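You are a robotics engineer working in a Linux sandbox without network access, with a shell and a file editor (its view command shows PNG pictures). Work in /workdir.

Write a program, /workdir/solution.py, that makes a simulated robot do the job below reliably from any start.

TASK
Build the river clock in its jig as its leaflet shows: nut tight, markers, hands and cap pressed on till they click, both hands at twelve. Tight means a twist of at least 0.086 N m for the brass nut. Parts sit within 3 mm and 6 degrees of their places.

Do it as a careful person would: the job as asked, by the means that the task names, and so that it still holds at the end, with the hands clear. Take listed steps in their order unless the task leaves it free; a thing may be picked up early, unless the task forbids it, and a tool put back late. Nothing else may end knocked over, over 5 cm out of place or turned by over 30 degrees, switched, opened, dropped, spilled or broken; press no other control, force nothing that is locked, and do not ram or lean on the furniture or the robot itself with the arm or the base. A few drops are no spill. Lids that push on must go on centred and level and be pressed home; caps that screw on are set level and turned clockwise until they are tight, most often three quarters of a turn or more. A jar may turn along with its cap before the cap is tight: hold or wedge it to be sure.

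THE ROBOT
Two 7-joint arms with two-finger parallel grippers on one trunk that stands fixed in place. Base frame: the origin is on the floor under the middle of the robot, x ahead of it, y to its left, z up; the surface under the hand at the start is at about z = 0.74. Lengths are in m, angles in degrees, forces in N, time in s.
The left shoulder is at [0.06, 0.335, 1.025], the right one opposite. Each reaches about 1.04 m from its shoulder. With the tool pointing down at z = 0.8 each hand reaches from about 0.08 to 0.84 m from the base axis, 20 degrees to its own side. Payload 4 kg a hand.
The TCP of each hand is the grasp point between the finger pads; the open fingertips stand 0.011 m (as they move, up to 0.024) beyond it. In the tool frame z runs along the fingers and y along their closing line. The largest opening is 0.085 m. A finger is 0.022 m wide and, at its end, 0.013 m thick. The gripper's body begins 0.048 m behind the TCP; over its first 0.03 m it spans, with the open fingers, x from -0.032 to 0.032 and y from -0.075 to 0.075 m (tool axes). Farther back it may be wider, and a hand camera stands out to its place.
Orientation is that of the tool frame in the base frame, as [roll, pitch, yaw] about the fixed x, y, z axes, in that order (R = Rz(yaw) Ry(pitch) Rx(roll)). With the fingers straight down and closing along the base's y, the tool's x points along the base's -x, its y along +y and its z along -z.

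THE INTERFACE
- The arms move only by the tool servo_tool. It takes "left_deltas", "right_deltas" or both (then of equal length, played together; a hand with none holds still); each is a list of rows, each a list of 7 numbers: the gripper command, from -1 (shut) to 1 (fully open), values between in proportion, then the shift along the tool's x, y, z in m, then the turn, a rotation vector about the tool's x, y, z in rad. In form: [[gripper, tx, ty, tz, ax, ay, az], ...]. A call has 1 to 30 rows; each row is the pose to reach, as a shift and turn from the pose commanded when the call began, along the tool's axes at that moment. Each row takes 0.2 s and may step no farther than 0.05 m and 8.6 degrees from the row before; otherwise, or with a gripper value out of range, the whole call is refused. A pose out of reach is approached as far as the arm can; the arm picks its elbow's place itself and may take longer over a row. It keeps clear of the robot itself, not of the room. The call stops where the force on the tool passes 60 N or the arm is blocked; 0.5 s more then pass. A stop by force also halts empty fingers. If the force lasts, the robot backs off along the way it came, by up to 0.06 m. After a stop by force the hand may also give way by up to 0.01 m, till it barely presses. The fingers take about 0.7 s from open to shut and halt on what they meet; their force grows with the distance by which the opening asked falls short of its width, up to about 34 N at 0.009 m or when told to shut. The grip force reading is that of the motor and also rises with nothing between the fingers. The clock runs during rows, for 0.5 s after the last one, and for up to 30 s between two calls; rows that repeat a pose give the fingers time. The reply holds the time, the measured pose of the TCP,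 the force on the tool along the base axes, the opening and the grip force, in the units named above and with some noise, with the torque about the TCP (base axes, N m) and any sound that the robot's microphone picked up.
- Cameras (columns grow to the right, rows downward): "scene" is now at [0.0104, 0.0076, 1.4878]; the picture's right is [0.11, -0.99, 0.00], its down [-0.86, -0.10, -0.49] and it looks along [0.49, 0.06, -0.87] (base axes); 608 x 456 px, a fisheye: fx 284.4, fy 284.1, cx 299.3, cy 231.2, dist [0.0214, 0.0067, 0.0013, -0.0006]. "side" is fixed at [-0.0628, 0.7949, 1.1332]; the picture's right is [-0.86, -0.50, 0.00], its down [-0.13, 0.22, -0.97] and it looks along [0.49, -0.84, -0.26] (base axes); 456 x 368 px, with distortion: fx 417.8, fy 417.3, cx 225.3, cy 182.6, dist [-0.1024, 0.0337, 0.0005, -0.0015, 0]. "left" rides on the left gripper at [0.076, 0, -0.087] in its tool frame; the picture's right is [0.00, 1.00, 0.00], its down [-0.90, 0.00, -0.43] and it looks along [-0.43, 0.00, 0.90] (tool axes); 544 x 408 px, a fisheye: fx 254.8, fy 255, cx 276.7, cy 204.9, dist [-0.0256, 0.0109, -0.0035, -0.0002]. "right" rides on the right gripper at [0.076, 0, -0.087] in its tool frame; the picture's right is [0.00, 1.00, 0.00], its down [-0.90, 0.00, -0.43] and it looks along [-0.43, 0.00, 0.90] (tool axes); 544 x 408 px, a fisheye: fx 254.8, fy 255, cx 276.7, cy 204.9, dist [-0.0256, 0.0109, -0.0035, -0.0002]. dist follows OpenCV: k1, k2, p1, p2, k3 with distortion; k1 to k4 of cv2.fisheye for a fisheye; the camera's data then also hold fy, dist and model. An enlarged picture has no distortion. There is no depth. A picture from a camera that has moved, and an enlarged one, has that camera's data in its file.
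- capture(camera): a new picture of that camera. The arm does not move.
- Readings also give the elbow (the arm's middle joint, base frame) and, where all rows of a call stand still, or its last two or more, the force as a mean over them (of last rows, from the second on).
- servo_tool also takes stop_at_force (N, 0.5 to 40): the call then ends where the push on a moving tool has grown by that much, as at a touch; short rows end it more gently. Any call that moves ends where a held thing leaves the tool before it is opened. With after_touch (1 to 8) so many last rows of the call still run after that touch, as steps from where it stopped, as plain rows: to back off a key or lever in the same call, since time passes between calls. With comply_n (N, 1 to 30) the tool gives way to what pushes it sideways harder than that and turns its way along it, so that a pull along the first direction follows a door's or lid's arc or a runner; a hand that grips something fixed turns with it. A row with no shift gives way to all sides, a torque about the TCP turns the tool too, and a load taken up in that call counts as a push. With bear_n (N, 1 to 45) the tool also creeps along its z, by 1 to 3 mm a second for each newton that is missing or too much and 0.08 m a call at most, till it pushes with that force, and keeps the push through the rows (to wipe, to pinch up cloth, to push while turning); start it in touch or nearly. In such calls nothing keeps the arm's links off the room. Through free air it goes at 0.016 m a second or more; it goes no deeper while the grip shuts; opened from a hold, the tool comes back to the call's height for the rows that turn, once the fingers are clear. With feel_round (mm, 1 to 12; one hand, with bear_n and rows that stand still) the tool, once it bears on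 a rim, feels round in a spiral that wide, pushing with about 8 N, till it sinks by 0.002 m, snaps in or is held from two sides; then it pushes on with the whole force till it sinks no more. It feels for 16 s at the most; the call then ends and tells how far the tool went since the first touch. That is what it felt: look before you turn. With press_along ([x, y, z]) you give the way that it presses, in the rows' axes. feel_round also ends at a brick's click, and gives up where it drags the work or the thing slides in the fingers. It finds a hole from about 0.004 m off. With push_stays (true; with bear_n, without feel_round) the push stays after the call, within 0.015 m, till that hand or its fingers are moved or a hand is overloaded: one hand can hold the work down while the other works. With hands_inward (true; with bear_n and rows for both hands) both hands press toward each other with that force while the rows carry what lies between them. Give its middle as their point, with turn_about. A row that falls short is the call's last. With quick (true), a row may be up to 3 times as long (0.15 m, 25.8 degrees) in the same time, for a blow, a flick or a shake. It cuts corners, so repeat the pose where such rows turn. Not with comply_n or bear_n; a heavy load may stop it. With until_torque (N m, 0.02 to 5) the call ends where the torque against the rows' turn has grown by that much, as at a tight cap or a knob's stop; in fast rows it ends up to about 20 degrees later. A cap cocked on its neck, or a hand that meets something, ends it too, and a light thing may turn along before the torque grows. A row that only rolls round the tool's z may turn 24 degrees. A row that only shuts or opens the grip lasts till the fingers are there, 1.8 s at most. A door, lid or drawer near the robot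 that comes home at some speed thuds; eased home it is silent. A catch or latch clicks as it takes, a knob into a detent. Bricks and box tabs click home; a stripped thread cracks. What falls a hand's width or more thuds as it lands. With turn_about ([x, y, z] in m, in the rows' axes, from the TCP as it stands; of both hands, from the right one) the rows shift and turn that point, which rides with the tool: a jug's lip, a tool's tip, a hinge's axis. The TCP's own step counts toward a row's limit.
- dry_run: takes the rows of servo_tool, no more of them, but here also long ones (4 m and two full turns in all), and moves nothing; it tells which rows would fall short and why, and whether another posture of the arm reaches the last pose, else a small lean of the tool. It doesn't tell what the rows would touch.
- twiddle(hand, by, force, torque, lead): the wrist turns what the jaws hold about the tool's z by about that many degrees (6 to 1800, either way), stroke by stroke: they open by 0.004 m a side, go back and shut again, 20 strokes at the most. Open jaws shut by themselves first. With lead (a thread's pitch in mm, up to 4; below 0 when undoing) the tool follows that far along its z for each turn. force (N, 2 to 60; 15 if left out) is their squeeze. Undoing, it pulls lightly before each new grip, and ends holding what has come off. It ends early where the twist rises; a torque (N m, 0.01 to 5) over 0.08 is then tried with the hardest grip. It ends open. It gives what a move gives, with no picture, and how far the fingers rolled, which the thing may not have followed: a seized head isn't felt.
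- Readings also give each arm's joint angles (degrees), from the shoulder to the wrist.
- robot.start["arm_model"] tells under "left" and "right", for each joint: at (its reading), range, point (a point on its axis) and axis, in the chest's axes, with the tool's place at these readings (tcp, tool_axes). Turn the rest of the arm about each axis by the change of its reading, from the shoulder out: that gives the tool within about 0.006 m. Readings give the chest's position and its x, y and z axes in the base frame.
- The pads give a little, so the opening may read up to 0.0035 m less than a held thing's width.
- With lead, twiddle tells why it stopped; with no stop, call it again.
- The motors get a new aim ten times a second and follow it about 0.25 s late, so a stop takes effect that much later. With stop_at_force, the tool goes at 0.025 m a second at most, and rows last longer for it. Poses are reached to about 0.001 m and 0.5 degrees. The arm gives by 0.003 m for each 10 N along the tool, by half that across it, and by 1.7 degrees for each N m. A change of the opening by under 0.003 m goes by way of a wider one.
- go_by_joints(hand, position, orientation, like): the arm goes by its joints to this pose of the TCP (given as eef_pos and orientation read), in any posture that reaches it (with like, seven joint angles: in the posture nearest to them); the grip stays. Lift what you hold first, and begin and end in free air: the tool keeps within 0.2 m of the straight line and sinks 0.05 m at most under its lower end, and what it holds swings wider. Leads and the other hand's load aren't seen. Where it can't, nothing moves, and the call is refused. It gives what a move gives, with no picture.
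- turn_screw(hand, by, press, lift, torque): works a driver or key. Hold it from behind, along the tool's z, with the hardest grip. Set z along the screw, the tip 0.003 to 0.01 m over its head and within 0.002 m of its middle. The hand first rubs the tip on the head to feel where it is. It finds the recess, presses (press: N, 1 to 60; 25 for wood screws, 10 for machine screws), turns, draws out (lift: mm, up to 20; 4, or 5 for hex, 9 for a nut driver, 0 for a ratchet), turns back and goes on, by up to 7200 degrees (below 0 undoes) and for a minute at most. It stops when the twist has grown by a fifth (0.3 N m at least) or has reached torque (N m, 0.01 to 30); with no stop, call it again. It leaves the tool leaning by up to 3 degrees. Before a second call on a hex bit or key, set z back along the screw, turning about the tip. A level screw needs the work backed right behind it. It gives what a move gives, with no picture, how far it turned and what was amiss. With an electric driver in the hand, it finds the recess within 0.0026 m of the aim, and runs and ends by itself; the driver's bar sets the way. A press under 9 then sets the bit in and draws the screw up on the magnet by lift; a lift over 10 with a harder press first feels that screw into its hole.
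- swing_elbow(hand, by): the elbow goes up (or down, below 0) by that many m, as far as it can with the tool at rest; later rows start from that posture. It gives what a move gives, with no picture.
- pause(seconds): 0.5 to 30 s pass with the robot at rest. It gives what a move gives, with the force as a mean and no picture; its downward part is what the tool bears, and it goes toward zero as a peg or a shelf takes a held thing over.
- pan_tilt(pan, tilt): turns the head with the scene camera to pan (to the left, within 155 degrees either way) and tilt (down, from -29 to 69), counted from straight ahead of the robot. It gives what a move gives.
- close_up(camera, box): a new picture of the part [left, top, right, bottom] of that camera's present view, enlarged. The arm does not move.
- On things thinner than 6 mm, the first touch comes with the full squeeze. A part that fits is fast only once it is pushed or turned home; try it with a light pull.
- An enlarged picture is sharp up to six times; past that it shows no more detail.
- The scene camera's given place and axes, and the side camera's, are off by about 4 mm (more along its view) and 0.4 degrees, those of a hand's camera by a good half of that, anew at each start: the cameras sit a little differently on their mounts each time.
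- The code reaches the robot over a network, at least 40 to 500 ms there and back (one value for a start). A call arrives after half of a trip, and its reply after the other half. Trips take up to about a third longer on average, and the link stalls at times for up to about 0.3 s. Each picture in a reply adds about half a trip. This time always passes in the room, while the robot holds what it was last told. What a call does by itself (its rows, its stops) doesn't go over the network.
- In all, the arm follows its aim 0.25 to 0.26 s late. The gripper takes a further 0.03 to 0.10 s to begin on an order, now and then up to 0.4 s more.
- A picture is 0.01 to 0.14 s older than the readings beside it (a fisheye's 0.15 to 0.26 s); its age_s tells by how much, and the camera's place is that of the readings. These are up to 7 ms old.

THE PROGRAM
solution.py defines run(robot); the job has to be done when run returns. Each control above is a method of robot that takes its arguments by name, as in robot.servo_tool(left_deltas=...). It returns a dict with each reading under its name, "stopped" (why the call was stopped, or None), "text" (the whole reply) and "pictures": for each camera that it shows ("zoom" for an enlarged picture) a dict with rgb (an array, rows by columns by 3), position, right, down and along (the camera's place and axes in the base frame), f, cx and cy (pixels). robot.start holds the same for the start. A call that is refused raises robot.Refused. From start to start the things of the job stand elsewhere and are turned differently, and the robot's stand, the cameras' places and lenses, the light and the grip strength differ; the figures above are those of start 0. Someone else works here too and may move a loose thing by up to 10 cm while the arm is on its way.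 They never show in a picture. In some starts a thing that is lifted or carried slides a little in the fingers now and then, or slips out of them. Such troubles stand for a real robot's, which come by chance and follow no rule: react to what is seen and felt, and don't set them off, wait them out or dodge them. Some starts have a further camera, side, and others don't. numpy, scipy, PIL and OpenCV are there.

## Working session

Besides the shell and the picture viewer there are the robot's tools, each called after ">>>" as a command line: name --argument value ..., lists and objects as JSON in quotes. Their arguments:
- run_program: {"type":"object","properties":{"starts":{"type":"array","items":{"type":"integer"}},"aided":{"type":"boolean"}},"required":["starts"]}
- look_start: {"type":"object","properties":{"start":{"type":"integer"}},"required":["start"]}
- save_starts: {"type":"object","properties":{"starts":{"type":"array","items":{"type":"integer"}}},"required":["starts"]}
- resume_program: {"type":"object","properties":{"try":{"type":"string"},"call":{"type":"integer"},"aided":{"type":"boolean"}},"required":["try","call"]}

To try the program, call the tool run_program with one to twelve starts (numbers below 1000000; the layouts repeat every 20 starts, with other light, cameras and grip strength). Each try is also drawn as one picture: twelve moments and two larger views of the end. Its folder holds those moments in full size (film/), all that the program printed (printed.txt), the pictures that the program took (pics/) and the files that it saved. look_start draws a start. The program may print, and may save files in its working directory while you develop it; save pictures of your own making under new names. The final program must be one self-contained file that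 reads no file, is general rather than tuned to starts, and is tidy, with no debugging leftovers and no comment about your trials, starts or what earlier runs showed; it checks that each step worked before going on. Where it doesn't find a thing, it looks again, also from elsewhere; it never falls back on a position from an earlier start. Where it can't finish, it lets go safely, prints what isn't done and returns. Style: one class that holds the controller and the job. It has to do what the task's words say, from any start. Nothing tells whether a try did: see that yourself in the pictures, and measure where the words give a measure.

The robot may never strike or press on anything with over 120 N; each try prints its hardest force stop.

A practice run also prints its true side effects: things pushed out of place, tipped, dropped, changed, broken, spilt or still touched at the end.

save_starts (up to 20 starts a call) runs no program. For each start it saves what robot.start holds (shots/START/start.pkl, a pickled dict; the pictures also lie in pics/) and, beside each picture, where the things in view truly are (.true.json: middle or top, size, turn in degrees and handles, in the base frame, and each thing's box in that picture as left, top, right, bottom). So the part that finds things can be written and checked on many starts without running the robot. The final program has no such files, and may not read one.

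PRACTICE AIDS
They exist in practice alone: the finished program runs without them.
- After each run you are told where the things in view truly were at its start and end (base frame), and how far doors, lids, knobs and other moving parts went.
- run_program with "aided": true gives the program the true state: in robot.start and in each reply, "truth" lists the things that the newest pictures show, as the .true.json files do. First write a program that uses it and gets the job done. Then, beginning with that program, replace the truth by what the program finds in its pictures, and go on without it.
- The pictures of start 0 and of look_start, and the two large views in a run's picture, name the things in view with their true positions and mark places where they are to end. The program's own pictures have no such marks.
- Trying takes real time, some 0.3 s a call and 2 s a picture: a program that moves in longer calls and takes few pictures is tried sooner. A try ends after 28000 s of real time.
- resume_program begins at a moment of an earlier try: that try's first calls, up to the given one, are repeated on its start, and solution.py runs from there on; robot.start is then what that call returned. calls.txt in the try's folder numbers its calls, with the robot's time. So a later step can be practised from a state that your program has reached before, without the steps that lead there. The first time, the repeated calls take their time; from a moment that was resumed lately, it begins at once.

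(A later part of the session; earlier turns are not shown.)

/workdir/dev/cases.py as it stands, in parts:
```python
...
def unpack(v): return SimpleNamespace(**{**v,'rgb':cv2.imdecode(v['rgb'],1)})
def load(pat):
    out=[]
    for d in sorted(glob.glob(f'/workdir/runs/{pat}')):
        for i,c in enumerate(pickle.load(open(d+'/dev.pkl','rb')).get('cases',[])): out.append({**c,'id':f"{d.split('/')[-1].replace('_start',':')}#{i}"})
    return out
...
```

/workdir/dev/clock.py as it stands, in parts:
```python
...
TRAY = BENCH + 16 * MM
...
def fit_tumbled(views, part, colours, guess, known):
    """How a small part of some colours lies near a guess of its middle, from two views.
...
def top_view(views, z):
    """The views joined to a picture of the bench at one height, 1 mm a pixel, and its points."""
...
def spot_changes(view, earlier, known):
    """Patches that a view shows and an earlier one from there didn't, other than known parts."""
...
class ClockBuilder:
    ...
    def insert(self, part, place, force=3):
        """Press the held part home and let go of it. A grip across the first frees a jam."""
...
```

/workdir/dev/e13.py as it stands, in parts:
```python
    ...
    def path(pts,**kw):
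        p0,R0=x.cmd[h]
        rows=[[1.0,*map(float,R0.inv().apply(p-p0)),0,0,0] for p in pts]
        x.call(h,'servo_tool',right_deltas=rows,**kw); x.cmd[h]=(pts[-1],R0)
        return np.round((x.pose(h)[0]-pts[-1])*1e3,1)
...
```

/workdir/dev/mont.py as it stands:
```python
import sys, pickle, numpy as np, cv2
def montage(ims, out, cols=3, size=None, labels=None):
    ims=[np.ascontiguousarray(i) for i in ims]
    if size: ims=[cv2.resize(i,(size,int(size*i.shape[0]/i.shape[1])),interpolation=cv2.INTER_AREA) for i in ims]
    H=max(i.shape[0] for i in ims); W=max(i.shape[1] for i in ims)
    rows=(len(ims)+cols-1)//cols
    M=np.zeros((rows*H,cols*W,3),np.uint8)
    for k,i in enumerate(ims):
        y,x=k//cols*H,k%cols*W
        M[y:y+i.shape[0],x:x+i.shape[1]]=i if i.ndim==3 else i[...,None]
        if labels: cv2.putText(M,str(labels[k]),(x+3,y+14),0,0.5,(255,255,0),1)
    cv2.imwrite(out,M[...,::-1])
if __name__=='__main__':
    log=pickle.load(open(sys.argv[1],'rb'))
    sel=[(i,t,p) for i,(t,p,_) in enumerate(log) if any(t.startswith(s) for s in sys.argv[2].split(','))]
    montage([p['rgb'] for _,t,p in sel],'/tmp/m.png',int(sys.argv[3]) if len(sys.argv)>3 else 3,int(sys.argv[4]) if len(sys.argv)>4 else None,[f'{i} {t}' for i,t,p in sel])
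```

```bash
cd /workdir; cat dev/cases.py; grep -n -E "^== |^!!|TUMBLED|PLAN|heard" runs/052_start56/trace.txt | cut -c1-170 | sed -n 1,80p
```

```text
"""cases.py RUNGLOB [from] [to] [refit]: montage of the tumbled fits"""
import sys,pickle,glob,time,cv2,numpy as np
sys.path.insert(0,'/workdir/dev')
import clock; from clock import *
from mont import montage
def unpack(v): return SimpleNamespace(**{**v,'rgb':cv2.imdecode(v['rgb'],1)})
def load(pat):
    out=[]
    for d in sorted(glob.glob(f'/workdir/runs/{pat}')):
        for i,c in enumerate(pickle.load(open(d+'/dev.pkl','rb')).get('cases',[])): out.append({**c,'id':f"{d.split('/')[-1].replace('_start',':')}#{i}"})
    return out
def tiles(views,part,f,size=190):
    ims=[]
    for v in views:
        hs=[cv2.convexHull(project(v,tumbled(f.yaw,f.tilt,getattr(f,"roll",0)).apply(s)+f.middle))[:,0] for s in solids(part)]; uv=np.concatenate(hs).repeat(2,0)
        c=project(v,f.middle); r=v.f*(0.022+part.middle[0])/np.linalg.norm(v.origin-f.middle); k=size/2/r
        A=np.array([[k,0,size/2-k*c[0]],[0,k,size/2-k*c[1]]]); im=cv2.warpAffine(v.rgb,A,(size,size),flags=cv2.INTER_AREA)
        for p in (uv@A[:,:2].T+A[:,2])[::2]: cv2.circle(im,tuple(np.round(p*16).astype(int)),10,(255,0,255),-1,cv2.LINE_AA,4)
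        ims.append(im)
    return np.concatenate(ims,1)
if __name__=='__main__':
    a=sys.argv[1:]+[None]*3; cs=load(a[0])[int(a[1] or 0):int(a[2] or 999)]; ims=[];labs=[]
    for c in cs:
        part=getattr(clock,c['part']); views=[unpack(v) for v in c['views']]
        f=fit_tumbled(views,part,c['colours'].astype(float),c['guess'],[(getattr(clock,n),q) for n,q in c['known']]) if a[3] else SimpleNamespace(**c['found'])
        t=c['truth'][0] if c['truth'] else None
        ims.append(tiles(views,part,f)); labs.append(f"{c['id'].split(':')[1]} {c['part'][:3]} s{f.score:.2f} e{f.evidence:.0f} t{f.tilt:.0f}"+(f"/{t['tilt']} d{np.linalg.norm(f.middle-t['centre'])*1000:.0f}" if t else ''))
    montage(ims,'/tmp/m.png',4,None,labs)
1:== step 0 finding the jig after call 0
12:== step 1 movement after call 14
27:!!  movement RuntimeError('it slipped out of the fingers')
40:!!  movement RuntimeError('it has to be gripped anew on the bench')
64:== step 2 movement check after call 65
72:== step 3 rubber washer after call 76
90:== step 4 dial after call 100
131:== step 5 dial check after call 132
139:== step 6 steel washer after call 144
155:== step 7 nut after call 163
178:== step 8 dial check after call 197
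182:== step 9 marker 12 after call 201
188:208 t573.4 settle<bring r [504.4 17.2 874.5] 180.1,-0.1,90.1 F[-1.1 0.8 0.0] op0.2 heard: thud stopped in row 15 (right hand): the held thing left the tool;  the meas
189:!!  marker 12 RuntimeError('the right arm: stopped in row 15 (right hand): the held thing left the tool; the commanded pose is now the measured one')
197:    TUMBLED#0 BRASS ev -47 score 0.01 guess [515.2 101.1 832.0] at [509.2 83.8 870.3] yaw 158 tilt 18 roll 0
198:    TUMBLED#1 BRASS ev 22 score 0.26 guess [515.2 101.1 832.0] at [518.4 99.1 821.0] yaw 274 tilt 144 roll 0
201:    TUMBLED#2 BRASS ev 134 score 0.81 guess [582.2 -24.1 747.0] at [585.4 -22.6 749.2] yaw -8 tilt 174 roll 0
202:    PLAN cost 72 yaw -8 lean -0 later 66 tips [585.9 -22.7 740.0] plain True thin False ground 0.740
229:    TUMBLED#3 BRASS ev 62 score 0.69 guess [496.9 39.7 833.0] at [501.7 34.6 832.1] yaw 124 tilt 72 roll 0
230:    PLAN cost 4 yaw 124 lean -10 later 62 tips [500.1 37.0 827.9] plain False thin False ground 0.826
259:    TUMBLED#4 BRASS ev 73 score 0.57 guess [496.1 40.9 833.0] at [495.2 41.6 840.8] yaw -4 tilt 186 roll 0
260:    PLAN cost 69 yaw 176 lean -10 later 66 tips [495.2 41.6 833.9] plain False thin False ground 0.826
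289:    TUMBLED#5 BRASS ev 72 score 0.75 guess [497.0 39.7 833.0] at [492.0 46.1 833.6] yaw 300 tilt 78 roll 0
290:    PLAN cost 10 yaw -60 lean -10 later 66 tips [493.5 43.5 827.9] plain False thin False ground 0.826
313:!!  marker 12 RuntimeError("it won't stand up")
322:    TUMBLED#6 BRASS ev 82 score 0.55 guess [496.2 40.9 833.0] at [494.4 43.7 840.2] yaw 112 tilt 168 roll 0
323:    PLAN cost 65 yaw 112 lean -0 later 66 tips [494.1 44.6 830.7] plain True thin False ground 0.826
349:    TUMBLED#7 BRASS ev 84 score 0.79 guess [496.9 39.7 833.0] at [492.1 42.1 830.6] yaw 296 tilt 72 roll 0
350:    PLAN cost 8 yaw -64 lean -10 later 62 tips [493.4 39.5 827.9] plain False thin False ground 0.826
380:    TUMBLED#8 BRASS ev 115 score 0.67 guess [496.1 40.9 833.0] at [496.7 39.8 840.6] yaw 307 tilt 162 roll 0
381:    PLAN cost 67 yaw -53 lean -10 later 66 tips [497.1 39.4 832.4] plain False thin False ground 0.826
412:    TUMBLED#9 BRASS ev 82 score 0.80 guess [497.0 39.7 833.0] at [494.3 45.4 831.5] yaw 304 tilt 72 roll 0
413:    PLAN cost 8 yaw -56 lean -10 later 62 tips [495.9 43.0 827.9] plain False thin False ground 0.826
435:!!  marker 12 RuntimeError("it won't stand up")
444:    TUMBLED#10 BRASS ev 76 score 0.56 guess [496.1 40.9 833.0] at [498.1 39.4 841.2] yaw -4 tilt 174 roll 0
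445:    PLAN cost 69 yaw -4 lean -10 later 66 tips [498.1 39.4 834.4] plain False thin False ground 0.826
474:    TUMBLED#11 BRASS ev 73 score 0.76 guess [497.0 39.7 833.0] at [492.5 46.0 832.6] yaw 300 tilt 72 roll 0
475:    PLAN cost 8 yaw -60 lean -10 later 62 tips [494.0 43.5 827.9] plain False thin False ground 0.826
506:    TUMBLED#12 BRASS ev 91 score 0.60 guess [496.1 40.9 833.0] at [497.4 41.0 841.2] yaw 90 tilt 174 roll 0
507:    PLAN cost 66 yaw 90 lean -10 later 66 tips [497.4 41.0 834.3] plain False thin False ground 0.826
536:    TUMBLED#13 BRASS ev 75 score 0.76 guess [497.0 39.7 833.0] at [492.9 46.0 833.7] yaw 300 tilt 72 roll 0
537:    PLAN cost 8 yaw -60 lean -10 later 62 tips [494.3 43.6 827.9] plain False thin False ground 0.826
559:!!  marker 12 RuntimeError("it won't stand up")
568:    TUMBLED#14 BRASS ev 111 score 0.67 guess [496.1 40.9 833.0] at [494.5 43.9 841.8] yaw 307 tilt 168 roll 0
569:    PLAN cost 69 yaw -53 lean -0 later 66 tips [495.1 43.2 832.2] plain True thin False ground 0.826
597:    TUMBLED#15 BRASS ev 82 score 0.78 guess [496.9 39.7 833.0] at [490.6 45.1 831.1] yaw 300 tilt 66 roll 0
598:    PLAN cost 5 yaw -60 lean -0 later 66 tips [492.6 41.8 826.0] plain True thin False ground 0.826
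625:    TUMBLED#16 BRASS ev 73 score 0.56 guess [496.1 40.9 833.0] at [497.6 41.0 842.9] yaw -4 tilt 174 roll 0
626:    PLAN cost 69 yaw -4 lean -10 later 66 tips [497.6 41.0 836.0] plain False thin False ground 0.826
655:    TUMBLED#17 BRASS ev 71 score 0.76 guess [497.0 39.7 833.0] at [492.7 46.7 832.3] yaw 300 tilt 72 roll 0
656:    PLAN cost 8 yaw -60 lean -10 later 62 tips [494.1 44.2 827.9] plain False thin False ground 0.826
679:!!  marker 12 RuntimeError("it won't stand up")
688:    TUMBLED#18 BRASS ev 76 score 0.49 guess [496.1 40.9 833.0] at [493.2 47.0 841.4] yaw -4 tilt 180 roll 0
689:    TUMBLED#19 BRASS ev 65 score 0.52 guess [496.1 40.9 833.0] at [493.1 46.9 841.3] yaw -4 tilt 180 roll 0
696:    TUMBLED#20 BRASS ev -46 score 0.02 guess [515.4 101.3 832.0] at [509.3 83.6 870.1] yaw 154 tilt 18 roll 0
697:    TUMBLED#21 BRASS ev 23 score 0.27 guess [515.4 101.3 832.0] at [518.5 99.1 820.8] yaw 274 tilt 144 roll 0
700:    TUMBLED#22 BRASS ev -42 score 0.07 guess [492.6 124.7 832.0] at [475.6 122.4 883.5] yaw 86 tilt 66 roll 0
701:    TUMBLED#23 BRASS ev 24 score 0.29 guess [492.6 124.7 832.0] at [494.5 124.9 814.8] yaw 8 tilt 186 roll 0
704:    TUMBLED#24 BRASS ev -63 score 0.18 guess [528.4 71.7 827.9] at [533.6 71.9 821.7] yaw 0 tilt 90 roll 0
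705:    TUMBLED#25 BRASS ev 34 score 0.33 guess [528.4 71.7 827.9] at [529.8 73.5 818.4] yaw 38 tilt 150 roll 0
708:    TUMBLED#26 BRASS ev -39 score 0.25 guess [444.0 -130.5 754.5] at [443.2 -126.9 749.0] yaw 82 tilt 156 roll 0
709:    TUMBLED#27 BRASS ev 54 score 0.44 guess [444.0 -130.5 754.5] at [443.5 -126.4 749.8] yaw 75 tilt 150 roll 0
712:    TUMBLED#28 BRASS ev -60 score 0.13 guess [463.1 135.8 832.0] at [444.1 151.3 826.5] yaw 195 tilt 162 roll 0
713:    TUMBLED#29 BRASS ev 33 score 0.33 guess [463.1 135.8 832.0] at [444.1 151.3 825.7] yaw 203 tilt 156 roll 0
716:    TUMBLED#30 BRASS ev -51 score 0.18 guess [430.9 132.4 832.0] at [445.1 151.3 823.4] yaw 45 tilt 168 roll 0
717:    TUMBLED#31 BRASS ev 40 score 0.38 guess [430.9 132.4 832.0] at [445.1 151.4 823.7] yaw 41 tilt 168 roll 0
722:    TUMBLED#32 BRASS ev -12 score 0.05 guess [470.4 111.3 832.0] at [469.3 80.5 811.5] yaw 278 tilt 12 roll 0
723:    TUMBLED#33 BRASS ev 23 score 0.27 guess [470.4 111.3 832.0] at [456.8 130.3 843.5] yaw 233 tilt 156 roll 0
726:    TUMBLED#34 BRASS ev -74 score 0.10 guess [439.9 117.5 832.0] at [460.7 120.1 825.1] yaw 259 tilt 78 roll 0
727:    TUMBLED#35 BRASS ev 20 score 0.32 guess [439.9 117.5 832.0] at [459.6 117.9 826.4] yaw 30 tilt 84 roll 0
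730:    TUMBLED#36 BRASS ev -75 score 0.05 guess [290.1 -117.3 747.0] at [267.5 -116.5 747.5] yaw 187 tilt 132 roll 0
731:    TUMBLED#37 BRASS ev 19 score 0.25 guess [290.1 -117.3 747.0] at [267.4 -116.6 747.3] yaw 187 tilt 132 roll 0
734:    TUMBLED#38 BRASS ev -87 score -0.04 guess [287.4 -244.2 747.0] at [274.4 -252.1 707.1] yaw 37 tilt 30 roll 0
735:    TUMBLED#39 BRASS ev 3 score 0.18 guess [287.4 -244.2 747.0] at [276.0 -253.4 708.0] yaw 90 tilt 42 roll 0
738:    TUMBLED#40 BRASS ev -64 score 0.11 guess [296.3 -216.9 747.0] at [267.5 -208.6 702.3] yaw 195 tilt 126 roll 0
739:    TUMBLED#41 BRASS ev 31 score 0.31 guess [296.3 -216.9 747.0] at [267.5 -208.6 702.3] yaw 195 tilt 126 roll 0
744:    TUMBLED#42 BRASS ev -64 score 0.10 guess [546.9 30.0 827.0] at [531.9 8.4 810.6] yaw 184 tilt 168 roll 0
745:    TUMBLED#43 BRASS ev 26 score 0.30 guess [546.9 30.0 827.0] at [532.0 8.5 810.6] yaw 184 tilt 168 roll 0
748:    TUMBLED#44 BRASS ev -69 score 0.08 guess [553.3 46.0 824.0] at [539.6 68.4 818.5] yaw 337 tilt 174 roll 0
749:    TUMBLED#45 BRASS ev 33 score 0.33 guess [553.3 46.0 824.0] at [539.2 67.1 819.0] yaw 263 tilt 162 roll 0
```

```bash
cd /workdir; cat dev/ed.py; diff <(sed -n '/^def fit_tumbled/,/^def top_view/p' dev/clock_v7.py) <(sed -n '/^def fit_tumbled/,/^def top_view/p' dev/clock.py)
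cat > /tmp/mv2.py <<'E'
import sys,re; sys.path.insert(0,'/workdir/dev')
from cases import *
import clock_v7
from multiprocessing import Pool
cv2.setNumThreads(1)
cs=[c for p in ('047_*','049_*','052_start5[36]') for c in load(p) if c['part'] in ('BRASS','MAPLE') and c['found']['score']>0.5 and abs(c['found']['up'][2])>0.6]
def ground(c):
    r,n=c['id'].split('#'); L=open('/workdir/runs/'+r.replace(':','_start')+'/trace.txt').read().split('\n')
    i=[k for k,l in enumerate(L) if f'TUMBLED#{n} ' in l][0]
    for l in L[i+1:i+3]:
        if 'PLAN' in l: return float(l.split('ground')[1])
    return None
def one(c):
    g=ground(c); out=f"{c['id'][1:]:10s} {c['part'][0]} t{c['found']['tilt']:4.0f} g{g}"
    if g is None: return None
    for mod,tl in ((clock_v7,(0,18)),(clock,(0,18)),(clock,(162,180))):
        part=SimpleNamespace(**{**vars(getattr(clock,c['part'])),'tilts':tl})
        f=mod.fit_tumbled([unpack(v) for v in c['views']],part,c['colours'].astype(float),c['guess'],[(getattr(clock,n),q) for n,q in c['known']])
        out+=f" | t{f.tilt:4.0f} r{(f.middle[2]-g)*1000-8.5:5.1f} e{f.evidence:4.0f} s{f.score:.2f}"
    return out
if __name__=='__main__':
    print('\n'.join(o for o in Pool(2).map(one,cs) if o))
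E
time python3 /tmp/mv2.py
```

```text
class Ed:
    def __init__(s,f='/workdir/dev/clock.py'): s.f=f; s.s=open(f).read()
    def rep(s,a,b,n=1):
        assert s.s.count(a)==n,(a,s.s.count(a)); s.s=s.s.replace(a,b)
    def span(s,a,b,new):
        i=s.s.index(a); j=s.s.index(b,i); s.s=s.s[:i]+new+s.s[j:]
    def save(s): compile(s.s,s.f,'exec'); open(s.f,'w').write(s.s)
21,22c21,22
<             stem_in_front = pieces[1:] if part.stem and axes[2, 2] > 0.7 else []
<             ways, strength = edge_ways(mask + silhouette(stem_in_front, axes, size, step))
---
>             in_front = [ends[int(axes[2, 2] > 0)]] if part.stem and abs(axes[2, 2]) > 0.7 else []
>             ways, strength = edge_ways(mask + silhouette(in_front, axes, size, step))
45a46
>     ends = (arc(0.77 * part.radius, part.top)[:, 0] - part.middle, pieces[-1])
47:1001#7  M t   0 g0.826 | t   0 r -0.7 e  90 s0.80 | t   0 r -0.3 e 115 s0.72 | t 180 r  5.0 e  86 s0.57
47:1004#2  M t   0 g0.826 | t   0 r  1.4 e  93 s0.79 | t   0 r  1.8 e 119 s0.71 | t 174 r  8.0 e  90 s0.56
49:1000#0  B t   0 g0.74 | t   0 r 14.9 e 110 s0.83 | t   0 r 14.0 e 164 s0.83 | t 180 r 21.9 e 119 s0.65
49:1000#1  B t   6 g0.826 | t   6 r  1.2 e  85 s0.80 | t   0 r  1.2 e 131 s0.78 | t 162 r  6.6 e 103 s0.68
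49:1005#0  M t   0 g0.754 | t   0 r  2.5 e  92 s0.81 | t   0 r  2.5 e 118 s0.72 | t 186 r  9.8 e  95 s0.61
49:1007#0  B t 180 g0.74 | t  12 r -4.4 e  63 s0.69 | t  18 r  0.1 e  94 s0.62 | t 180 r  1.9 e 116 s0.78
49:1007#2  B t  -6 g0.826 | t  -6 r -1.0 e  77 s0.79 | t   0 r -0.9 e 129 s0.79 | t 168 r  4.8 e  93 s0.64
49:1009#3  M t   0 g0.754 | t   0 r -8.3 e  90 s0.83 | t  -6 r -7.9 e 123 s0.79 | t 168 r -2.6 e 101 s0.69
49:31#1    B t   0 g0.826 | t   0 r -1.3 e 107 s0.83 | t   0 r -0.9 e 151 s0.79 | t 168 r  5.0 e 120 s0.68
49:31#2    B t  36 g0.754 | t  30 r -5.6 e 140 s0.83 | t  30 r -5.4 e 176 s0.77 | t 168 r  0.7 e 135 s0.61
49:31#3    B t   0 g0.826 | t   0 r  0.3 e 112 s0.82 | t   0 r  0.3 e 156 s0.78 | t 168 r  6.4 e 125 s0.67
49:31#4    M t   6 g0.826 | t   6 r -0.6 e  81 s0.71 | t  12 r  0.0 e 108 s0.67 | t 186 r  5.4 e  82 s0.54
49:31#5    M t  12 g0.826 | t  12 r -1.3 e  73 s0.78 | t  12 r -1.3 e 105 s0.74 | t 192 r  4.4 e  65 s0.52
49:31#6    M t   6 g0.826 | t   6 r -2.8 e  71 s0.70 | t   6 r -2.6 e 101 s0.69 | t 180 r  2.7 e  83 s0.62
49:31#7    M t  18 g0.826 | t  18 r  0.6 e  82 s0.71 | t  18 r  1.3 e 102 s0.63 | t 192 r  6.2 e  77 s0.50
49:31#8    M t  12 g0.826 | t  12 r -3.3 e  75 s0.71 | t  12 r -3.7 e 102 s0.68 | t 174 r  1.4 e  79 s0.56
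49:31#9    M t  12 g0.826 | t  12 r -4.9 e  87 s0.75 | t  12 r -4.6 e 114 s0.69 | t 186 r  0.5 e  91 s0.59
49:31#10   M t  12 g0.826 | t  12 r -2.9 e  84 s0.76 | t  12 r -2.9 e 113 s0.72 | t 174 r  3.1 e  90 s0.60
49:31#15   M t   0 g0.826 | t   0 r  0.1 e  89 s0.79 | t   0 r  0.1 e 119 s0.74 | t 180 r  5.9 e  91 s0.60
49:31#16   M t  -6 g0.754 | t  -6 r -5.7 e  87 s0.78 | t   6 r -4.1 e 106 s0.66 | t 174 r  1.5 e 104 s0.70
49:31#17   M t 174 g0.826 | t   0 r -6.2 e  71 s0.67 | t   6 r -5.9 e  84 s0.56 | t 180 r -0.4 e  89 s0.62
49:31#19   M t   0 g0.826 | t   0 r  0.1 e  93 s0.79 | t   0 r  0.5 e 117 s0.70 | t 180 r  6.2 e  95 s0.61
49:31#20   M t 168 g0.826 | t  -6 r -7.1 e  60 s0.59 | t   6 r-10.6 e  74 s0.55 | t 174 r -1.0 e  80 s0.60
49:31#22   M t   0 g0.826 | t   0 r -1.4 e  93 s0.81 | t   0 r -0.8 e 119 s0.73 | t 174 r  6.0 e  94 s0.59
49:31#23   M t  12 g0.74 | t  12 r -7.3 e  60 s0.67 | t  18 r -9.2 e  77 s0.57 | t 168 r -3.8 e  79 s0.63
49:31#24   M t 180 g0.826 | t   6 r -6.6 e  78 s0.73 | t   6 r -6.9 e 101 s0.65 | t 180 r -0.4 e 101 s0.69
49:31#26   M t   0 g0.826 | t   0 r -0.3 e  92 s0.79 | t   0 r -0.3 e 117 s0.70 | t 180 r  5.6 e  85 s0.54
49:31#28   M t 180 g0.826 | t   6 r -7.1 e  78 s0.79 | t   6 r -6.7 e 104 s0.71 | t 180 r -0.5 e 106 s0.77
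49:31#30   M t 180 g0.826 | t   6 r -6.8 e  76 s0.78 | t   0 r -6.7 e  99 s0.69 | t 180 r -1.3 e 108 s0.79
49:31#32   M t  12 g0.826 | t  12 r  0.2 e  85 s0.83 | t  12 r  0.2 e 112 s0.74 | t 180 r  8.1 e  78 s0.55
49:33#0    B t  48 g0.826 | t  30 r -4.0 e  71 s0.74 | t  30 r -4.3 e  90 s0.63 | t 162 r  0.2 e  63 s0.49
49:33#1    B t   0 g0.826 | t   0 r -0.2 e 108 s0.82 | t   0 r  0.0 e 155 s0.79 | t 168 r  5.7 e 125 s0.69
49:33#4    B t   6 g0.826 | t   6 r  1.1 e  86 s0.75 | t   0 r  1.3 e 138 s0.78 | t 168 r  7.2 e 103 s0.64
49:33#5    M t   6 g0.754 | t   6 r  4.6 e  54 s0.55 | t  -6 r  3.6 e  77 s0.54 | t 174 r 11.3 e  62 s0.45
49:33#8    M t 138 g0.826 | t  -6 r -5.4 e  82 s0.67 | t  -6 r -4.6 e  79 s0.44 | t 150 r  1.7 e 105 s0.73
49:33#9    M t 180 g0.826 | t   6 r -4.3 e  78 s0.74 | t   0 r -4.6 e  96 s0.63 | t 180 r  0.5 e 110 s0.76
49:33#11   M t   0 g0.826 | t   0 r  0.8 e  94 s0.84 | t   0 r  1.2 e 121 s0.75 | t 186 r  7.5 e  90 s0.59
49:33#12   M t   0 g0.754 | t   0 r  2.4 e  91 s0.81 | t  12 r  1.7 e 119 s0.75 | t 186 r 10.1 e  96 s0.63
49:33#13   M t  12 g0.826 | t  24 r  2.9 e  78 s0.74 | t   6 r  2.2 e 105 s0.68 | t 186 r  8.4 e  85 s0.58
49:35#2    B t  30 g0.826 | t   0 r  2.6 e  76 s0.77 | t   0 r  2.7 e 128 s0.78 | t 174 r  9.0 e  93 s0.63
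49:35#4    B t  12 g0.826 | t  12 r  0.9 e 100 s0.80 | t   0 r  1.0 e 148 s0.78 | t 168 r  6.2 e 116 s0.67
49:35#10   B t   6 g0.74 | t   6 r -9.0 e  99 s0.82 | t  12 r -8.7 e 139 s0.76 | t 180 r -2.3 e 135 s0.80
49:35#11   B t   6 g0.826 | t   6 r -8.1 e  88 s0.79 | t   6 r -7.1 e 123 s0.71 | t 174 r -1.3 e 125 s0.79
49:35#12   B t   0 g0.826 | t   0 r -6.5 e  93 s0.78 | t  12 r -6.3 e 131 s0.72 | t 174 r  0.2 e 131 s0.78
49:35#13   B t   6 g0.826 | t  -6 r -5.0 e  67 s0.74 | t  12 r -3.3 e 108 s0.71 | t 180 r  2.5 e 104 s0.73
49:35#14   B t  12 g0.826 | t  12 r -6.1 e  94 s0.77 | t   0 r -5.4 e 128 s0.69 | t 180 r  0.5 e 130 s0.76
49:35#15   B t  18 g0.826 | t  18 r -6.7 e 121 s0.78 | t  12 r -6.0 e 157 s0.72 | t 174 r -0.4 e 155 s0.77
49:35#16   B t 162 g0.826 | t   6 r -7.2 e  89 s0.73 | t  12 r -6.1 e 120 s0.66 | t 180 r  0.6 e 123 s0.71
49:35#18   B t   6 g0.826 | t   6 r  0.8 e 111 s0.80 | t   0 r  1.1 e 156 s0.78 | t 168 r  7.2 e 128 s0.68
49:35#21   M t   0 g0.754 | t   0 r -5.7 e  93 s0.84 | t  12 r -6.6 e 122 s0.76 | t 174 r  1.2 e 105 s0.68
49:35#25   M t   0 g0.754 | t   0 r -6.6 e  80 s0.84 | t   0 r -7.4 e 109 s0.76 | t 174 r -0.1 e  92 s0.68
49:35#27   M t   0 g0.826 | t   0 r  1.3 e  85 s0.81 | t   0 r  1.6 e 109 s0.71 | t 186 r  8.3 e  83 s0.57
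49:35#41   M t 180 g0.826 | t   6 r -6.3 e  77 s0.78 | t   6 r -6.2 e 102 s0.70 | t 180 r -0.1 e 105 s0.76
49:35#43   M t   0 g0.826 | t   0 r  1.3 e  78 s0.78 | t   0 r  1.4 e 103 s0.70 | t 180 r  6.9 e  79 s0.59
49:35#47   M t 174 g0.826 | t   0 r -6.0 e  75 s0.78 | t   0 r -5.6 e  98 s0.69 | t 174 r -0.7 e 107 s0.79
49:35#49   M t  12 g0.826 | t  12 r  1.5 e  87 s0.84 | t  12 r  1.1 e 112 s0.74 | t 162 r 10.2 e  78 s0.56
49:36#4    B t  12 g0.754 | t  12 r -6.8 e 118 s0.86 | t   6 r -7.0 e 168 s0.84 | t 174 r -1.1 e 144 s0.78
49:37#0    B t   0 g0.754 | t   0 r  2.7 e  99 s0.82 | t   6 r  2.2 e 150 s0.82 | t 174 r  8.1 e 109 s0.66
49:37#3    B t  30 g0.826 | t  -6 r  2.0 e  83 s0.78 | t   0 r  2.4 e 135 s0.80 | t 168 r  7.5 e  99 s0.64
49:37#5    B t  12 g0.826 | t  12 r  0.3 e 104 s0.81 | t   0 r  0.2 e 151 s0.79 | t 168 r  5.1 e 117 s0.67
49:37#6    M t   6 g0.754 | t   6 r -4.7 e  77 s0.77 | t  18 r -4.7 e  99 s0.68 | t 174 r  1.1 e 101 s0.73
49:37#7    M t 180 g0.826 | t   6 r -5.0 e  75 s0.70 | t   6 r -5.2 e 101 s0.66 | t 180 r  1.3 e  99 s0.69
49:37#9    M t   0 g0.826 | t   0 r  1.8 e  88 s0.81 | t   0 r  2.2 e 116 s0.74 | t 174 r  8.3 e  81 s0.55
49:37#11   M t 180 g0.826 | t   6 r -5.8 e  76 s0.61 | t  24 r -4.6 e  94 s0.60 | t 180 r -0.4 e 102 s0.64
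49:37#13   M t   0 g0.826 | t   0 r  1.8 e  91 s0.83 | t   0 r  2.7 e 119 s0.74 | t 180 r  8.0 e  98 s0.65
49:37#14   M t 174 g0.826 | t  18 r -2.7 e  55 s0.56 | t  18 r -2.7 e  70 s0.51 | t 174 r  2.0 e  88 s0.67
49:37#16   M t   0 g0.826 | t   0 r  1.0 e  92 s0.81 | t   0 r  1.4 e 117 s0.72 | t 180 r  6.9 e  83 s0.55
49:37#17   M t  18 g0.754 | t  18 r -4.6 e  95 s0.85 | t  18 r -4.5 e 127 s0.79 | t 162 r  3.1 e  99 s0.64
49:37#18   M t  18 g0.754 | t  18 r -7.3 e  96 s0.86 | t  18 r -7.2 e 126 s0.78 | t 162 r -0.1 e 100 s0.65
49:37#25   M t   0 g0.826 | t   0 r  2.1 e  90 s0.81 | t   0 r  2.1 e 118 s0.74 | t 174 r  9.2 e  97 s0.63
49:37#26   M t   6 g0.754 | t   6 r -3.3 e  94 s0.81 | t   6 r -2.7 e 124 s0.75 | t 180 r  3.2 e 105 s0.68
49:37#27   M t   0 g0.754 | t   0 r -5.5 e  95 s0.82 | t   6 r -5.1 e 125 s0.75 | t 180 r  1.4 e 106 s0.68
52:53#0    B t 180 g0.74 | t  -6 r -7.4 e  89 s0.83 | t   6 r -6.8 e 139 s0.81 | t 180 r -0.2 e 127 s0.81
52:53#1    B t 174 g0.754 | t  -6 r -7.2 e 119 s0.83 | t  12 r -6.5 e 166 s0.80 | t 174 r -0.2 e 153 s0.80
52:53#2    B t 180 g0.754 | t   0 r -8.0 e  96 s0.82 | t   6 r -7.4 e 143 s0.79 | t 180 r -1.0 e 131 s0.79
52:53#4    B t 168 g0.826 | t  12 r  3.4 e  85 s0.77 | t   6 r  3.0 e 132 s0.78 | t 168 r  8.3 e 107 s0.69
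52:53#6    B t 168 g0.826 | t  18 r  3.4 e  71 s0.76 | t   6 r  3.1 e 118 s0.76 | t 168 r  8.6 e  81 s0.60
52:53#8    B t 168 g0.826 | t   0 r  0.3 e  64 s0.76 | t   0 r  0.2 e 116 s0.77 | t 168 r  5.8 e  81 s0.62
52:53#10   B t 168 g0.826 | t  12 r  0.2 e  91 s0.82 | t   0 r -0.3 e 138 s0.80 | t 168 r  4.9 e 105 s0.67
52:53#12   B t 186 g0.826 | t  18 r  1.7 e  71 s0.77 | t   6 r  1.4 e 120 s0.78 | t 174 r  7.8 e  79 s0.59
52:53#14   B t 168 g0.826 | t   0 r  0.2 e  67 s0.77 | t   0 r  0.3 e 118 s0.77 | t 168 r  5.9 e  81 s0.62
52:53#16   B t 168 g0.826 | t  12 r  0.7 e  90 s0.82 | t   0 r  0.6 e 136 s0.79 | t 168 r  5.5 e 104 s0.67
52:56#2    B t 174 g0.74 | t   0 r -6.6 e  98 s0.84 | t  12 r -6.2 e 144 s0.81 | t 174 r  0.3 e 132 s0.81
52:56#4    B t 186 g0.826 | t  12 r  1.3 e  60 s0.70 | t   0 r  0.8 e 113 s0.74 | t 186 r  6.7 e  72 s0.57
52:56#6    B t 168 g0.826 | t   6 r  1.7 e  74 s0.70 | t   0 r -0.4 e 119 s0.70 | t 168 r  5.7 e  82 s0.55
52:56#8    B t 162 g0.826 | t   6 r  0.7 e  99 s0.80 | t   0 r  0.8 e 142 s0.76 | t 162 r  6.1 e 114 s0.67
52:56#10   B t 174 g0.826 | t  12 r  0.5 e  60 s0.70 | t   0 r  0.5 e 113 s0.74 | t 174 r  6.8 e  75 s0.56
52:56#12   B t 174 g0.826 | t  18 r  0.6 e  79 s0.76 | t   0 r -0.3 e 131 s0.78 | t 174 r  6.7 e  92 s0.61
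52:56#14   B t 168 g0.826 | t  12 r  0.8 e  97 s0.81 | t   0 r  1.2 e 143 s0.78 | t 168 r  7.3 e 112 s0.67
52:56#16   B t 174 g0.826 | t  12 r  2.5 e  57 s0.69 | t   6 r  1.7 e 108 s0.72 | t 168 r  7.7 e  74 s0.57
52:56#52   B t 168 g0.826 | t  12 r -0.1 e  98 s0.81 | t   0 r -0.1 e 145 s0.79 | t 168 r  4.6 e 116 s0.69
52:56#54   B t 174 g0.826 | t  18 r  0.5 e  94 s0.81 | t   6 r  0.4 e 143 s0.81 | t 186 r  7.7 e 100 s0.63
real	2m24.923s
user	4m29.028s
sys	0m1.475s
```

```bash
cd /workdir; sed -n '184,262p;695,712p' runs/052_start53/trace.txt | cut -c1-200 | grep -v -E "CHANGES|park"; cat runs/052_start53/printed.txt | head -30
```

```text
== step 11 marker 6 after call 210
211 t608.3 rise<travel r [466.3 5.6 913.8] 179.9,-0.1,89.7 F[0.4 -0.5 -0.8] op21.8
213 t612.5 settle<travel r [409.1 -98.0 811.8] 179.9,0.0,89.8 F[-0.3 -0.2 -0.6] op26.3
    FIT#47 see<grasp score 0.51 at [407.5 -97.1 756.0] yaw 90.0 d [0.0 1.4 0.0] 0.0
215 t615.7 settle<descend r [408.0 -97.0 779.8] 179.9,0.0,89.8 F[-0.3 0.5 0.6] op26.3
217 t618.8 settle<descend r [408.0 -97.2 781.8] 179.9,0.0,89.8 F[0.3 -0.7 0.3] op26.7
218 t620.0 grip<take r [408.0 -97.1 782.0] 179.9,0.0,89.8 F[-0.2 0.2 0.9] op16.1
219 t621.6 rise<bring r [407.8 -97.9 805.9] 179.9,0.0,89.7 F[0.3 0.2 0.4] op16.1
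221 t625.5 settle<bring r [404.4 -17.7 875.3] 179.8,-0.2,89.9 F[-0.3 -0.2 -0.2] op0.3 stopped in row 11 (right hand): the held thing left the tool;  the measured one
!!  marker 6 RuntimeError('the right arm: stopped in row 11 (right hand): the held thing left the tool; the commanded pose is now the measured one')
228 t640.1 settle<travel r [275.7 -109.6 914.1] 180.0,-0.2,0.0 F[-0.1 0.3 -0.7] op30.1
230 t643.4 settle<travel r [275.4 20.6 914.4] 180.0,-0.2,0.0 F[-0.4 0.2 -0.4] op30.1
    TUMBLED#0 BRASS ev 128 score 0.82 guess [352.6 -59.4 747.0] at [354.2 -56.4 748.3] yaw -4 tilt 180 roll 0
    PLAN cost 68 yaw 86 lean -0 later 66 tips [354.2 -56.4 740.0] plain True thin False ground 0.740
232 t653.8 settle<travel r [353.6 -56.4 833.9] 180.0,-0.1,86.1 F[-0.3 1.6 -0.7] op26.7
233 t657.0 pick_up<retrieve r [354.5 -55.3 776.5] 180.1,-0.1,86.2 F[-0.5 0.0 -0.2] op26.7
234 t659.6 pick_up<retrieve r [354.9 -56.6 762.7] 180.0,-0.1,86.1 F[0.4 0.2 0.2] op26.7 stopped in row 8 (right hand): touch
235 t661.0 grip<take r [354.9 -56.5 763.2] 180.0,-0.1,86.2 F[-1.2 0.8 2.2] op16.0
237 t663.7 shift<comes_loose r [354.6 -55.6 766.5] 180.0,-0.1,86.1 F[-0.2 -0.2 -0.6] op16.0
238 t665.5 comes_loose<pick_up r [354.7 -55.6 766.5] 180.0,-0.1,86.1 F[-0.1 0.3 -0.8] op16.0
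239 t667.7 pick_up<retrieve r [354.4 -56.4 834.3] 180.0,-0.1,86.1 F[-0.3 0.1 -0.6] op16.0
240 t670.1 rise<travel r [354.3 -55.3 914.1] 180.0,-0.1,86.1 F[0.1 -0.8 0.1] op0.0 heard: thud stopped in row 6 (right hand): the held thing left the tool;  the measured one
!!  marker 6 RuntimeError('the right arm: stopped in row 6 (right hand): the held thing left the tool; the commanded pose is now the measured one')
245 t680.6 settle<travel r [453.1 -166.5 916.0] 179.7,0.2,149.9 F[-0.5 0.5 0.6] op30.2 ELBOW [0.2798, -0.3803, 1.3786]
247 t683.9 settle<travel r [517.9 -54.4 917.2] 180.0,0.1,150.0 F[-0.5 -0.4 -0.4] op30.2
    TUMBLED#1 BRASS ev 153 score 0.80 guess [412.3 -84.0 760.0] at [410.9 -83.1 762.4] yaw -8 tilt 174 roll 0
    PLAN cost 69 yaw -8 lean -0 later 66 tips [411.3 -83.2 754.0] plain True thin False ground 0.754
249 t694.1 settle<travel r [411.1 -84.7 894.4] 180.1,-0.1,-8.0 F[-0.1 -0.2 -0.8] op26.5
250 t696.1 settle<travel r [411.6 -84.4 849.3] 180.1,-0.1,-8.0 F[0.6 -0.1 0.5] op26.5
251 t699.3 pick_up<retrieve r [411.5 -85.0 792.3] 180.1,-0.1,-8.0 F[0.4 -0.6 -0.7] op26.5
252 t701.7 pick_up<retrieve r [412.4 -83.1 777.7] 180.1,-0.1,-8.0 F[0.3 0.3 2.4] op26.5
253 t703.1 grip<take r [412.7 -83.5 778.2] 180.0,-0.1,-7.9 F[0.5 -0.2 4.0] op15.8
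255 t705.8 shift<comes_loose r [413.2 -83.7 781.3] 180.1,-0.1,-7.9 F[0.6 0.3 0.0] op15.8
256 t707.6 comes_loose<pick_up r [413.2 -83.6 781.1] 180.1,-0.1,-7.9 F[0.6 0.2 -0.3] op15.8
257 t709.9 pick_up<retrieve r [410.2 -83.0 849.2] 180.2,-0.2,-8.0 F[0.7 -0.3 0.6] op0.0
258 t710.9 rise<travel r [409.7 -83.5 848.9] 180.1,-0.2,-8.0 F[0.0 0.1 0.9] op0.0 stopped in row 1 (right hand): the held thing left the tool;  the measured one
!!  marker 6 RuntimeError('the right arm: stopped in row 1 (right hand): the held thing left the tool; the commanded pose is now the measured one')
265 t726.2 settle<travel r [370.9 -163.1 915.5] 180.2,0.0,29.8 F[0.6 -0.3 -0.6] op29.9
267 t729.5 settle<travel r [305.9 -50.6 915.2] 180.2,0.0,29.8 F[-0.4 0.0 0.5] op29.9
    TUMBLED#2 BRASS ev 133 score 0.79 guess [411.8 -81.0 760.0] at [411.8 -80.9 761.5] yaw -4 tilt 180 roll 0
    PLAN cost 68 yaw 86 lean -0 later 66 tips [411.8 -80.9 754.0] plain True thin False ground 0.754
269 t737.7 settle<travel r [410.9 -81.6 847.0] 180.2,-0.1,85.7 F[-0.1 0.4 -0.2] op26.9
270 t740.9 pick_up<retrieve r [411.5 -80.8 789.4] 180.2,-0.2,86.1 F[-0.8 0.0 -0.2] op26.9
271 t743.5 pick_up<retrieve r [410.8 -81.0 776.9] 180.1,-0.2,86.1 F[0.7 -0.4 0.5] op26.9 stopped in row 8 (right hand): touch
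272 t744.7 grip<take r [411.2 -80.8 777.4] 180.0,-0.1,86.1 F[0.8 0.1 2.2] op15.9
274 t747.3 shift<comes_loose r [411.0 -81.3 780.4] 180.1,-0.1,86.1 F[0.0 -0.7 -0.7] op15.9
275 t749.1 comes_loose<pick_up r [410.9 -81.4 780.2] 180.1,-0.1,86.1 F[-0.7 0.1 -0.2] op15.9
276 t751.3 pick_up<retrieve r [412.1 -80.7 850.0] 180.1,-0.1,86.1 F[-0.1 -1.1 -1.1] op15.9
277 t753.3 rise<travel r [410.9 -81.0 915.9] 180.2,-0.2,86.0 F[-0.1 -0.6 0.0] op15.9
279 t756.3 travel<lay_down r [503.9 28.6 913.9] 180.2,0.0,123.8 F[1.8 -0.3 -1.6] op15.9
280 t757.5 lean<travel r [503.7 29.0 914.4] 180.3,-13.0,124.0 F[-0.4 0.7 0.0] op15.9
281 t758.7 lean<travel r [503.8 29.5 915.6] 180.0,-26.5,124.1 F[-0.6 1.0 0.6] op15.9
282 t759.9 lean<travel r [504.5 28.7 914.7] 180.1,-39.5,123.9 F[-0.7 -1.0 -0.2] op15.9 ELBOW [0.4204, -0.3628, 1.2415]
284 t763.4 lean<travel r [504.7 28.5 915.8] 180.1,-53.1,123.8 F[0.4 0.1 -0.4] op15.9
286 t766.4 lean<travel r [504.8 28.7 915.5] 179.9,-66.2,124.1 F[0.3 -0.1 -0.2] op15.9
287 t768.6 settle<travel r [503.6 29.2 861.6] 180.1,-66.2,124.0 F[0.2 0.1 0.7] op15.9
288 t772.1 shift<probe r [503.7 29.4 845.6] 180.0,-66.2,124.1 F[-0.4 0.5 0.1] op15.9 stopped in row 13 (right hand): touch
289 t773.3 grip<lay_down r [503.7 29.4 845.6] 180.2,-66.1,124.0 F[-0.2 -0.5 -0.6] op25.5
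290 t775.5 shift<lay_down r [516.5 11.4 875.6] 180.1,-66.1,124.0 F[0.3 -0.1 -0.9] op25.5
291 t777.1 rise<travel r [517.6 9.7 915.4] 180.2,-66.0,124.0 F[-1.1 -0.5 -0.1] op25.5
293 t779.3 lean<travel r [517.0 9.6 914.5] 180.1,-53.1,124.0 F[-0.4 -0.4 0.3] op25.5
294 t780.7 lean<travel r [516.4 11.0 915.5] 179.9,-39.5,124.2 F[-0.3 -0.5 0.2] op25.5
295 t781.9 lean<travel r [516.8 10.7 915.2] 179.9,-26.5,124.0 F[0.4 -0.9 0.6] op25.5
296 t783.1 lean<travel r [516.7 10.3 914.5] 180.1,-13.4,123.9 F[0.1 -0.4 -0.6] op25.5
297 t784.5 lean<travel r [516.3 10.6 914.6] 179.8,-0.1,124.1 F[0.6 -0.1 0.4] op25.5
760 t1728.3 travel<pick_up r [506.0 29.7 943.9] 180.1,-0.1,-56.2 F[0.1 -0.2 -0.2] op27.6
761 t1729.5 lean<travel r [505.9 30.2 944.2] 180.1,9.9,-55.9 F[-0.7 0.3 1.1] op27.3
762 t1731.7 settle<travel r [505.1 30.2 920.6] 180.1,9.8,-55.9 F[0.1 -0.8 -0.4] op27.3
763 t1734.9 pick_up<retrieve r [498.5 38.1 863.5] 180.0,9.8,-55.9 F[0.3 -0.2 -0.1] op27.3
764 t1737.3 pick_up<retrieve r [497.5 40.7 851.1] 180.1,9.8,-55.9 F[0.5 -0.3 2.6] op27.3
765 t1738.7 grip<take r [497.6 40.7 851.6] 180.0,9.7,-55.9 F[-1.2 -1.4 4.7] op15.6
767 t1741.2 shift<comes_loose r [498.5 39.4 854.5] 180.0,9.8,-55.9 F[-0.1 -0.1 0.2] op15.6
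768 t1743.0 comes_loose<pick_up r [498.5 39.4 854.2] 180.0,9.8,-55.9 F[-0.2 0.6 -0.9] op15.6
769 t1745.2 pick_up<retrieve r [505.5 29.5 922.4] 180.0,9.8,-56.0 F[0.0 0.4 -0.4] op5.2
770 t1746.3 lean<travel r [503.9 29.2 920.6] 180.1,9.1,-55.9 F[-1.1 1.6 -0.5] op0.1 stopped in row 2 (right hand): the held thing left the tool;  the measured one
!!  marker 6 RuntimeError('the right arm: stopped in row 2 (right hand): the held thing left the tool; the commanded pose is now the measured one')
776 t1761.3 settle<travel r [517.9 -29.8 914.4] 180.1,0.1,119.8 F[0.8 0.6 1.0] op29.9
778 t1764.7 settle<travel r [631.2 34.2 915.5] 180.1,0.1,119.8 F[0.1 -0.1 0.2] op29.9
marker 6: the right arm: stopped in row 11 (right hand): the held thing left the tool; the commanded pose is now the measured one
marker 6: the right arm: stopped in row 6 (right hand): the held thing left the tool; the commanded pose is now the measured one
marker 6: the right arm: stopped in row 1 (right hand): the held thing left the tool; the commanded pose is now the measured one
marker 6: it won't stand up
marker 6: it won't stand up
marker 6: it won't stand up
marker 6: the right arm: stopped in row 2 (right hand): the held thing left the tool; the commanded pose is now the measured one
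marker 6: it isn't to be seen
marker 6: test time is over
Not done: marker 6, marker 9, marker 4, marker 5, marker 7, marker 8, marker 10, marker 11, marker 1, marker 2, dial check, hour hand, minute hand, cap, hand check
t 2058.4 calls 853
```

```bash
cd /workdir; sed -n '705,790p' runs/052_start53/trace.txt | cut -c1-230 | grep -E "CHANGES"; cat > /tmp/ch.py <<'E'
import sys; sys.path.insert(0,'/workdir/dev')
from cases import *
run=sys.argv[1]; d=pickle.load(open(f'/workdir/runs/{run}/dev.pkl','rb'))['changes']; ims=[]
x0,y0,h=[float(v) for v in sys.argv[3].split(',')]
for i in [int(k) for k in sys.argv[2].split(',')]:
    c=d[i]; v,e=unpack(c['view']),unpack(c['earlier']); known=[(getattr(clock,n),q) for n,q in c['known']]
    out=spot_changes(v,e,known); print(i,[(np.round(b.centre[:2]*1000).astype(int).tolist(),b.area) for b in out])
    row=[]
    for w in (v,e):
        p,pts=top_view([w],TRAY); a=int((x0-h-0.27)*1000); b=int((y0-h+0.46)*1000); n=int(2*h*1000)
        p=p.clip(0,255).astype('u1')
        if w is v:
            for bl in out: cv2.circle(p,(int((bl.centre[1]+0.46)*1000),int((bl.centre[0]-0.27)*1000)),14,(255,0,255),1)
        p=np.pad(p,((300,300),(300,300),(0,0)))
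        row.append(cv2.resize(p[a+300:a+n+300,b+300:b+n+300][::-1,::-1],(380,380)))
    ims.append(np.concatenate(row,0))
cv2.imwrite('/tmp/m.png',np.concatenate(ims,1)[...,::-1])
E
python3 /tmp/ch.py 052_start53 -4,-2,-1 0.54,0.05,0.14
```

```text
    CHANGES [515.0 153.7] [479.8 148.7]
    CHANGES [479.3 136.1] [514.5 144.4] [582.0 67.0] [572.5 112.0] [497.5 162.0]
    CHANGES [397.2 -306.6] [715.0 -425.0] [658.6 -431.6]
    CHANGES [566.1 17.6] [413.1 181.7] [458.0 184.4] [530.7 127.3] [404.5 -305.4] [433.5 -75.8] [454.8 47.3] [283.0 -270.5]
    CHANGES [315.8 385.0] [404.5 145.8] [569.0 32.5] [292.5 231.7] [513.7 80.2] [300.0 58.5] [487.5 97.0] [317.5 147.5]
-4 [([479, 138], 488), ([515, 143], 479), ([582, 67], 79), ([572, 112], 66), ([498, 157], 46)]
-2 [([414, 179], 874), ([566, 19], 802), ([462, 175], 657), ([443, -78], 481), ([531, 128], 385), ([405, -305], 329), ([280, -272], 235), ([456, 48], 200), ([298, -266], 177), ([520, -440], 120), ([376, 178], 109), ([366, 132], 97), ([434, 192], 82), ([379, 96], 81), ([564, -440], 76), ([639, -440], 62), ([450, -5], 60), ([604, -440], 58), ([446, -442], 52), ([481, -440], 52), ([370, 143], 44), ([548, -440], 44), ([294, -234], 41)]
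-1 [([298, 214], 2004), ([405, 146], 1969), ([569, 49], 1768), ([450, -71], 1519), ([316, 416], 1396), ([336, -217], 856), ([514, 83], 743), ([306, 60], 677), ([331, -386], 590), ([420, 44], 524), ([488, 100], 405), ([386, 92], 289), ([498, 101], 264), ([286, -65], 257), ([434, -18], 242), ([309, 26], 240), ([333, 147], 235), ([300, 184], 232), ([458, 53], 224), ([319, -53], 208), ([402, -40], 202), ([316, 270], 177), ([278, 36], 163), ([425, 13], 148), ([327, -351], 146), ([350, 110], 145), ([552, 128], 145), ([578, 177], 133), ([377, -176], 116), ([458, 143], 115), ([408, -23], 107), ([398, 82], 101), ([382, 124], 96), ([306, 6], 89), ([318, 89], 87), ([366, -266], 86), ([305, 144], 83), ([520, -268], 83), ([364, -253], 78), ([456, 94], 78), ([528, 99], 78), ([308, -381], 76), ([446, 105], 76), ([556, 174], 76), ([485, 64], 75), ([552, 160], 74), ([303, -364], 73), ([604, 250], 68), ([409, 92], 67), ([296, -76], 66), ([328, 62], 65), ([361, 65], 62), ([320, 110], 57), ([334, -16], 56), ([339, 62], 56), ([462, 115], 56), ([294, 16], 54), ([303, -176], 54), ([274, -118], 52), ([409, 178], 48), ([365, 160], 45), ([377, -26], 45), ([454, 109], 44), ([459, 36], 43), ([495, 35], 43), ([570, 158], 43)]
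```

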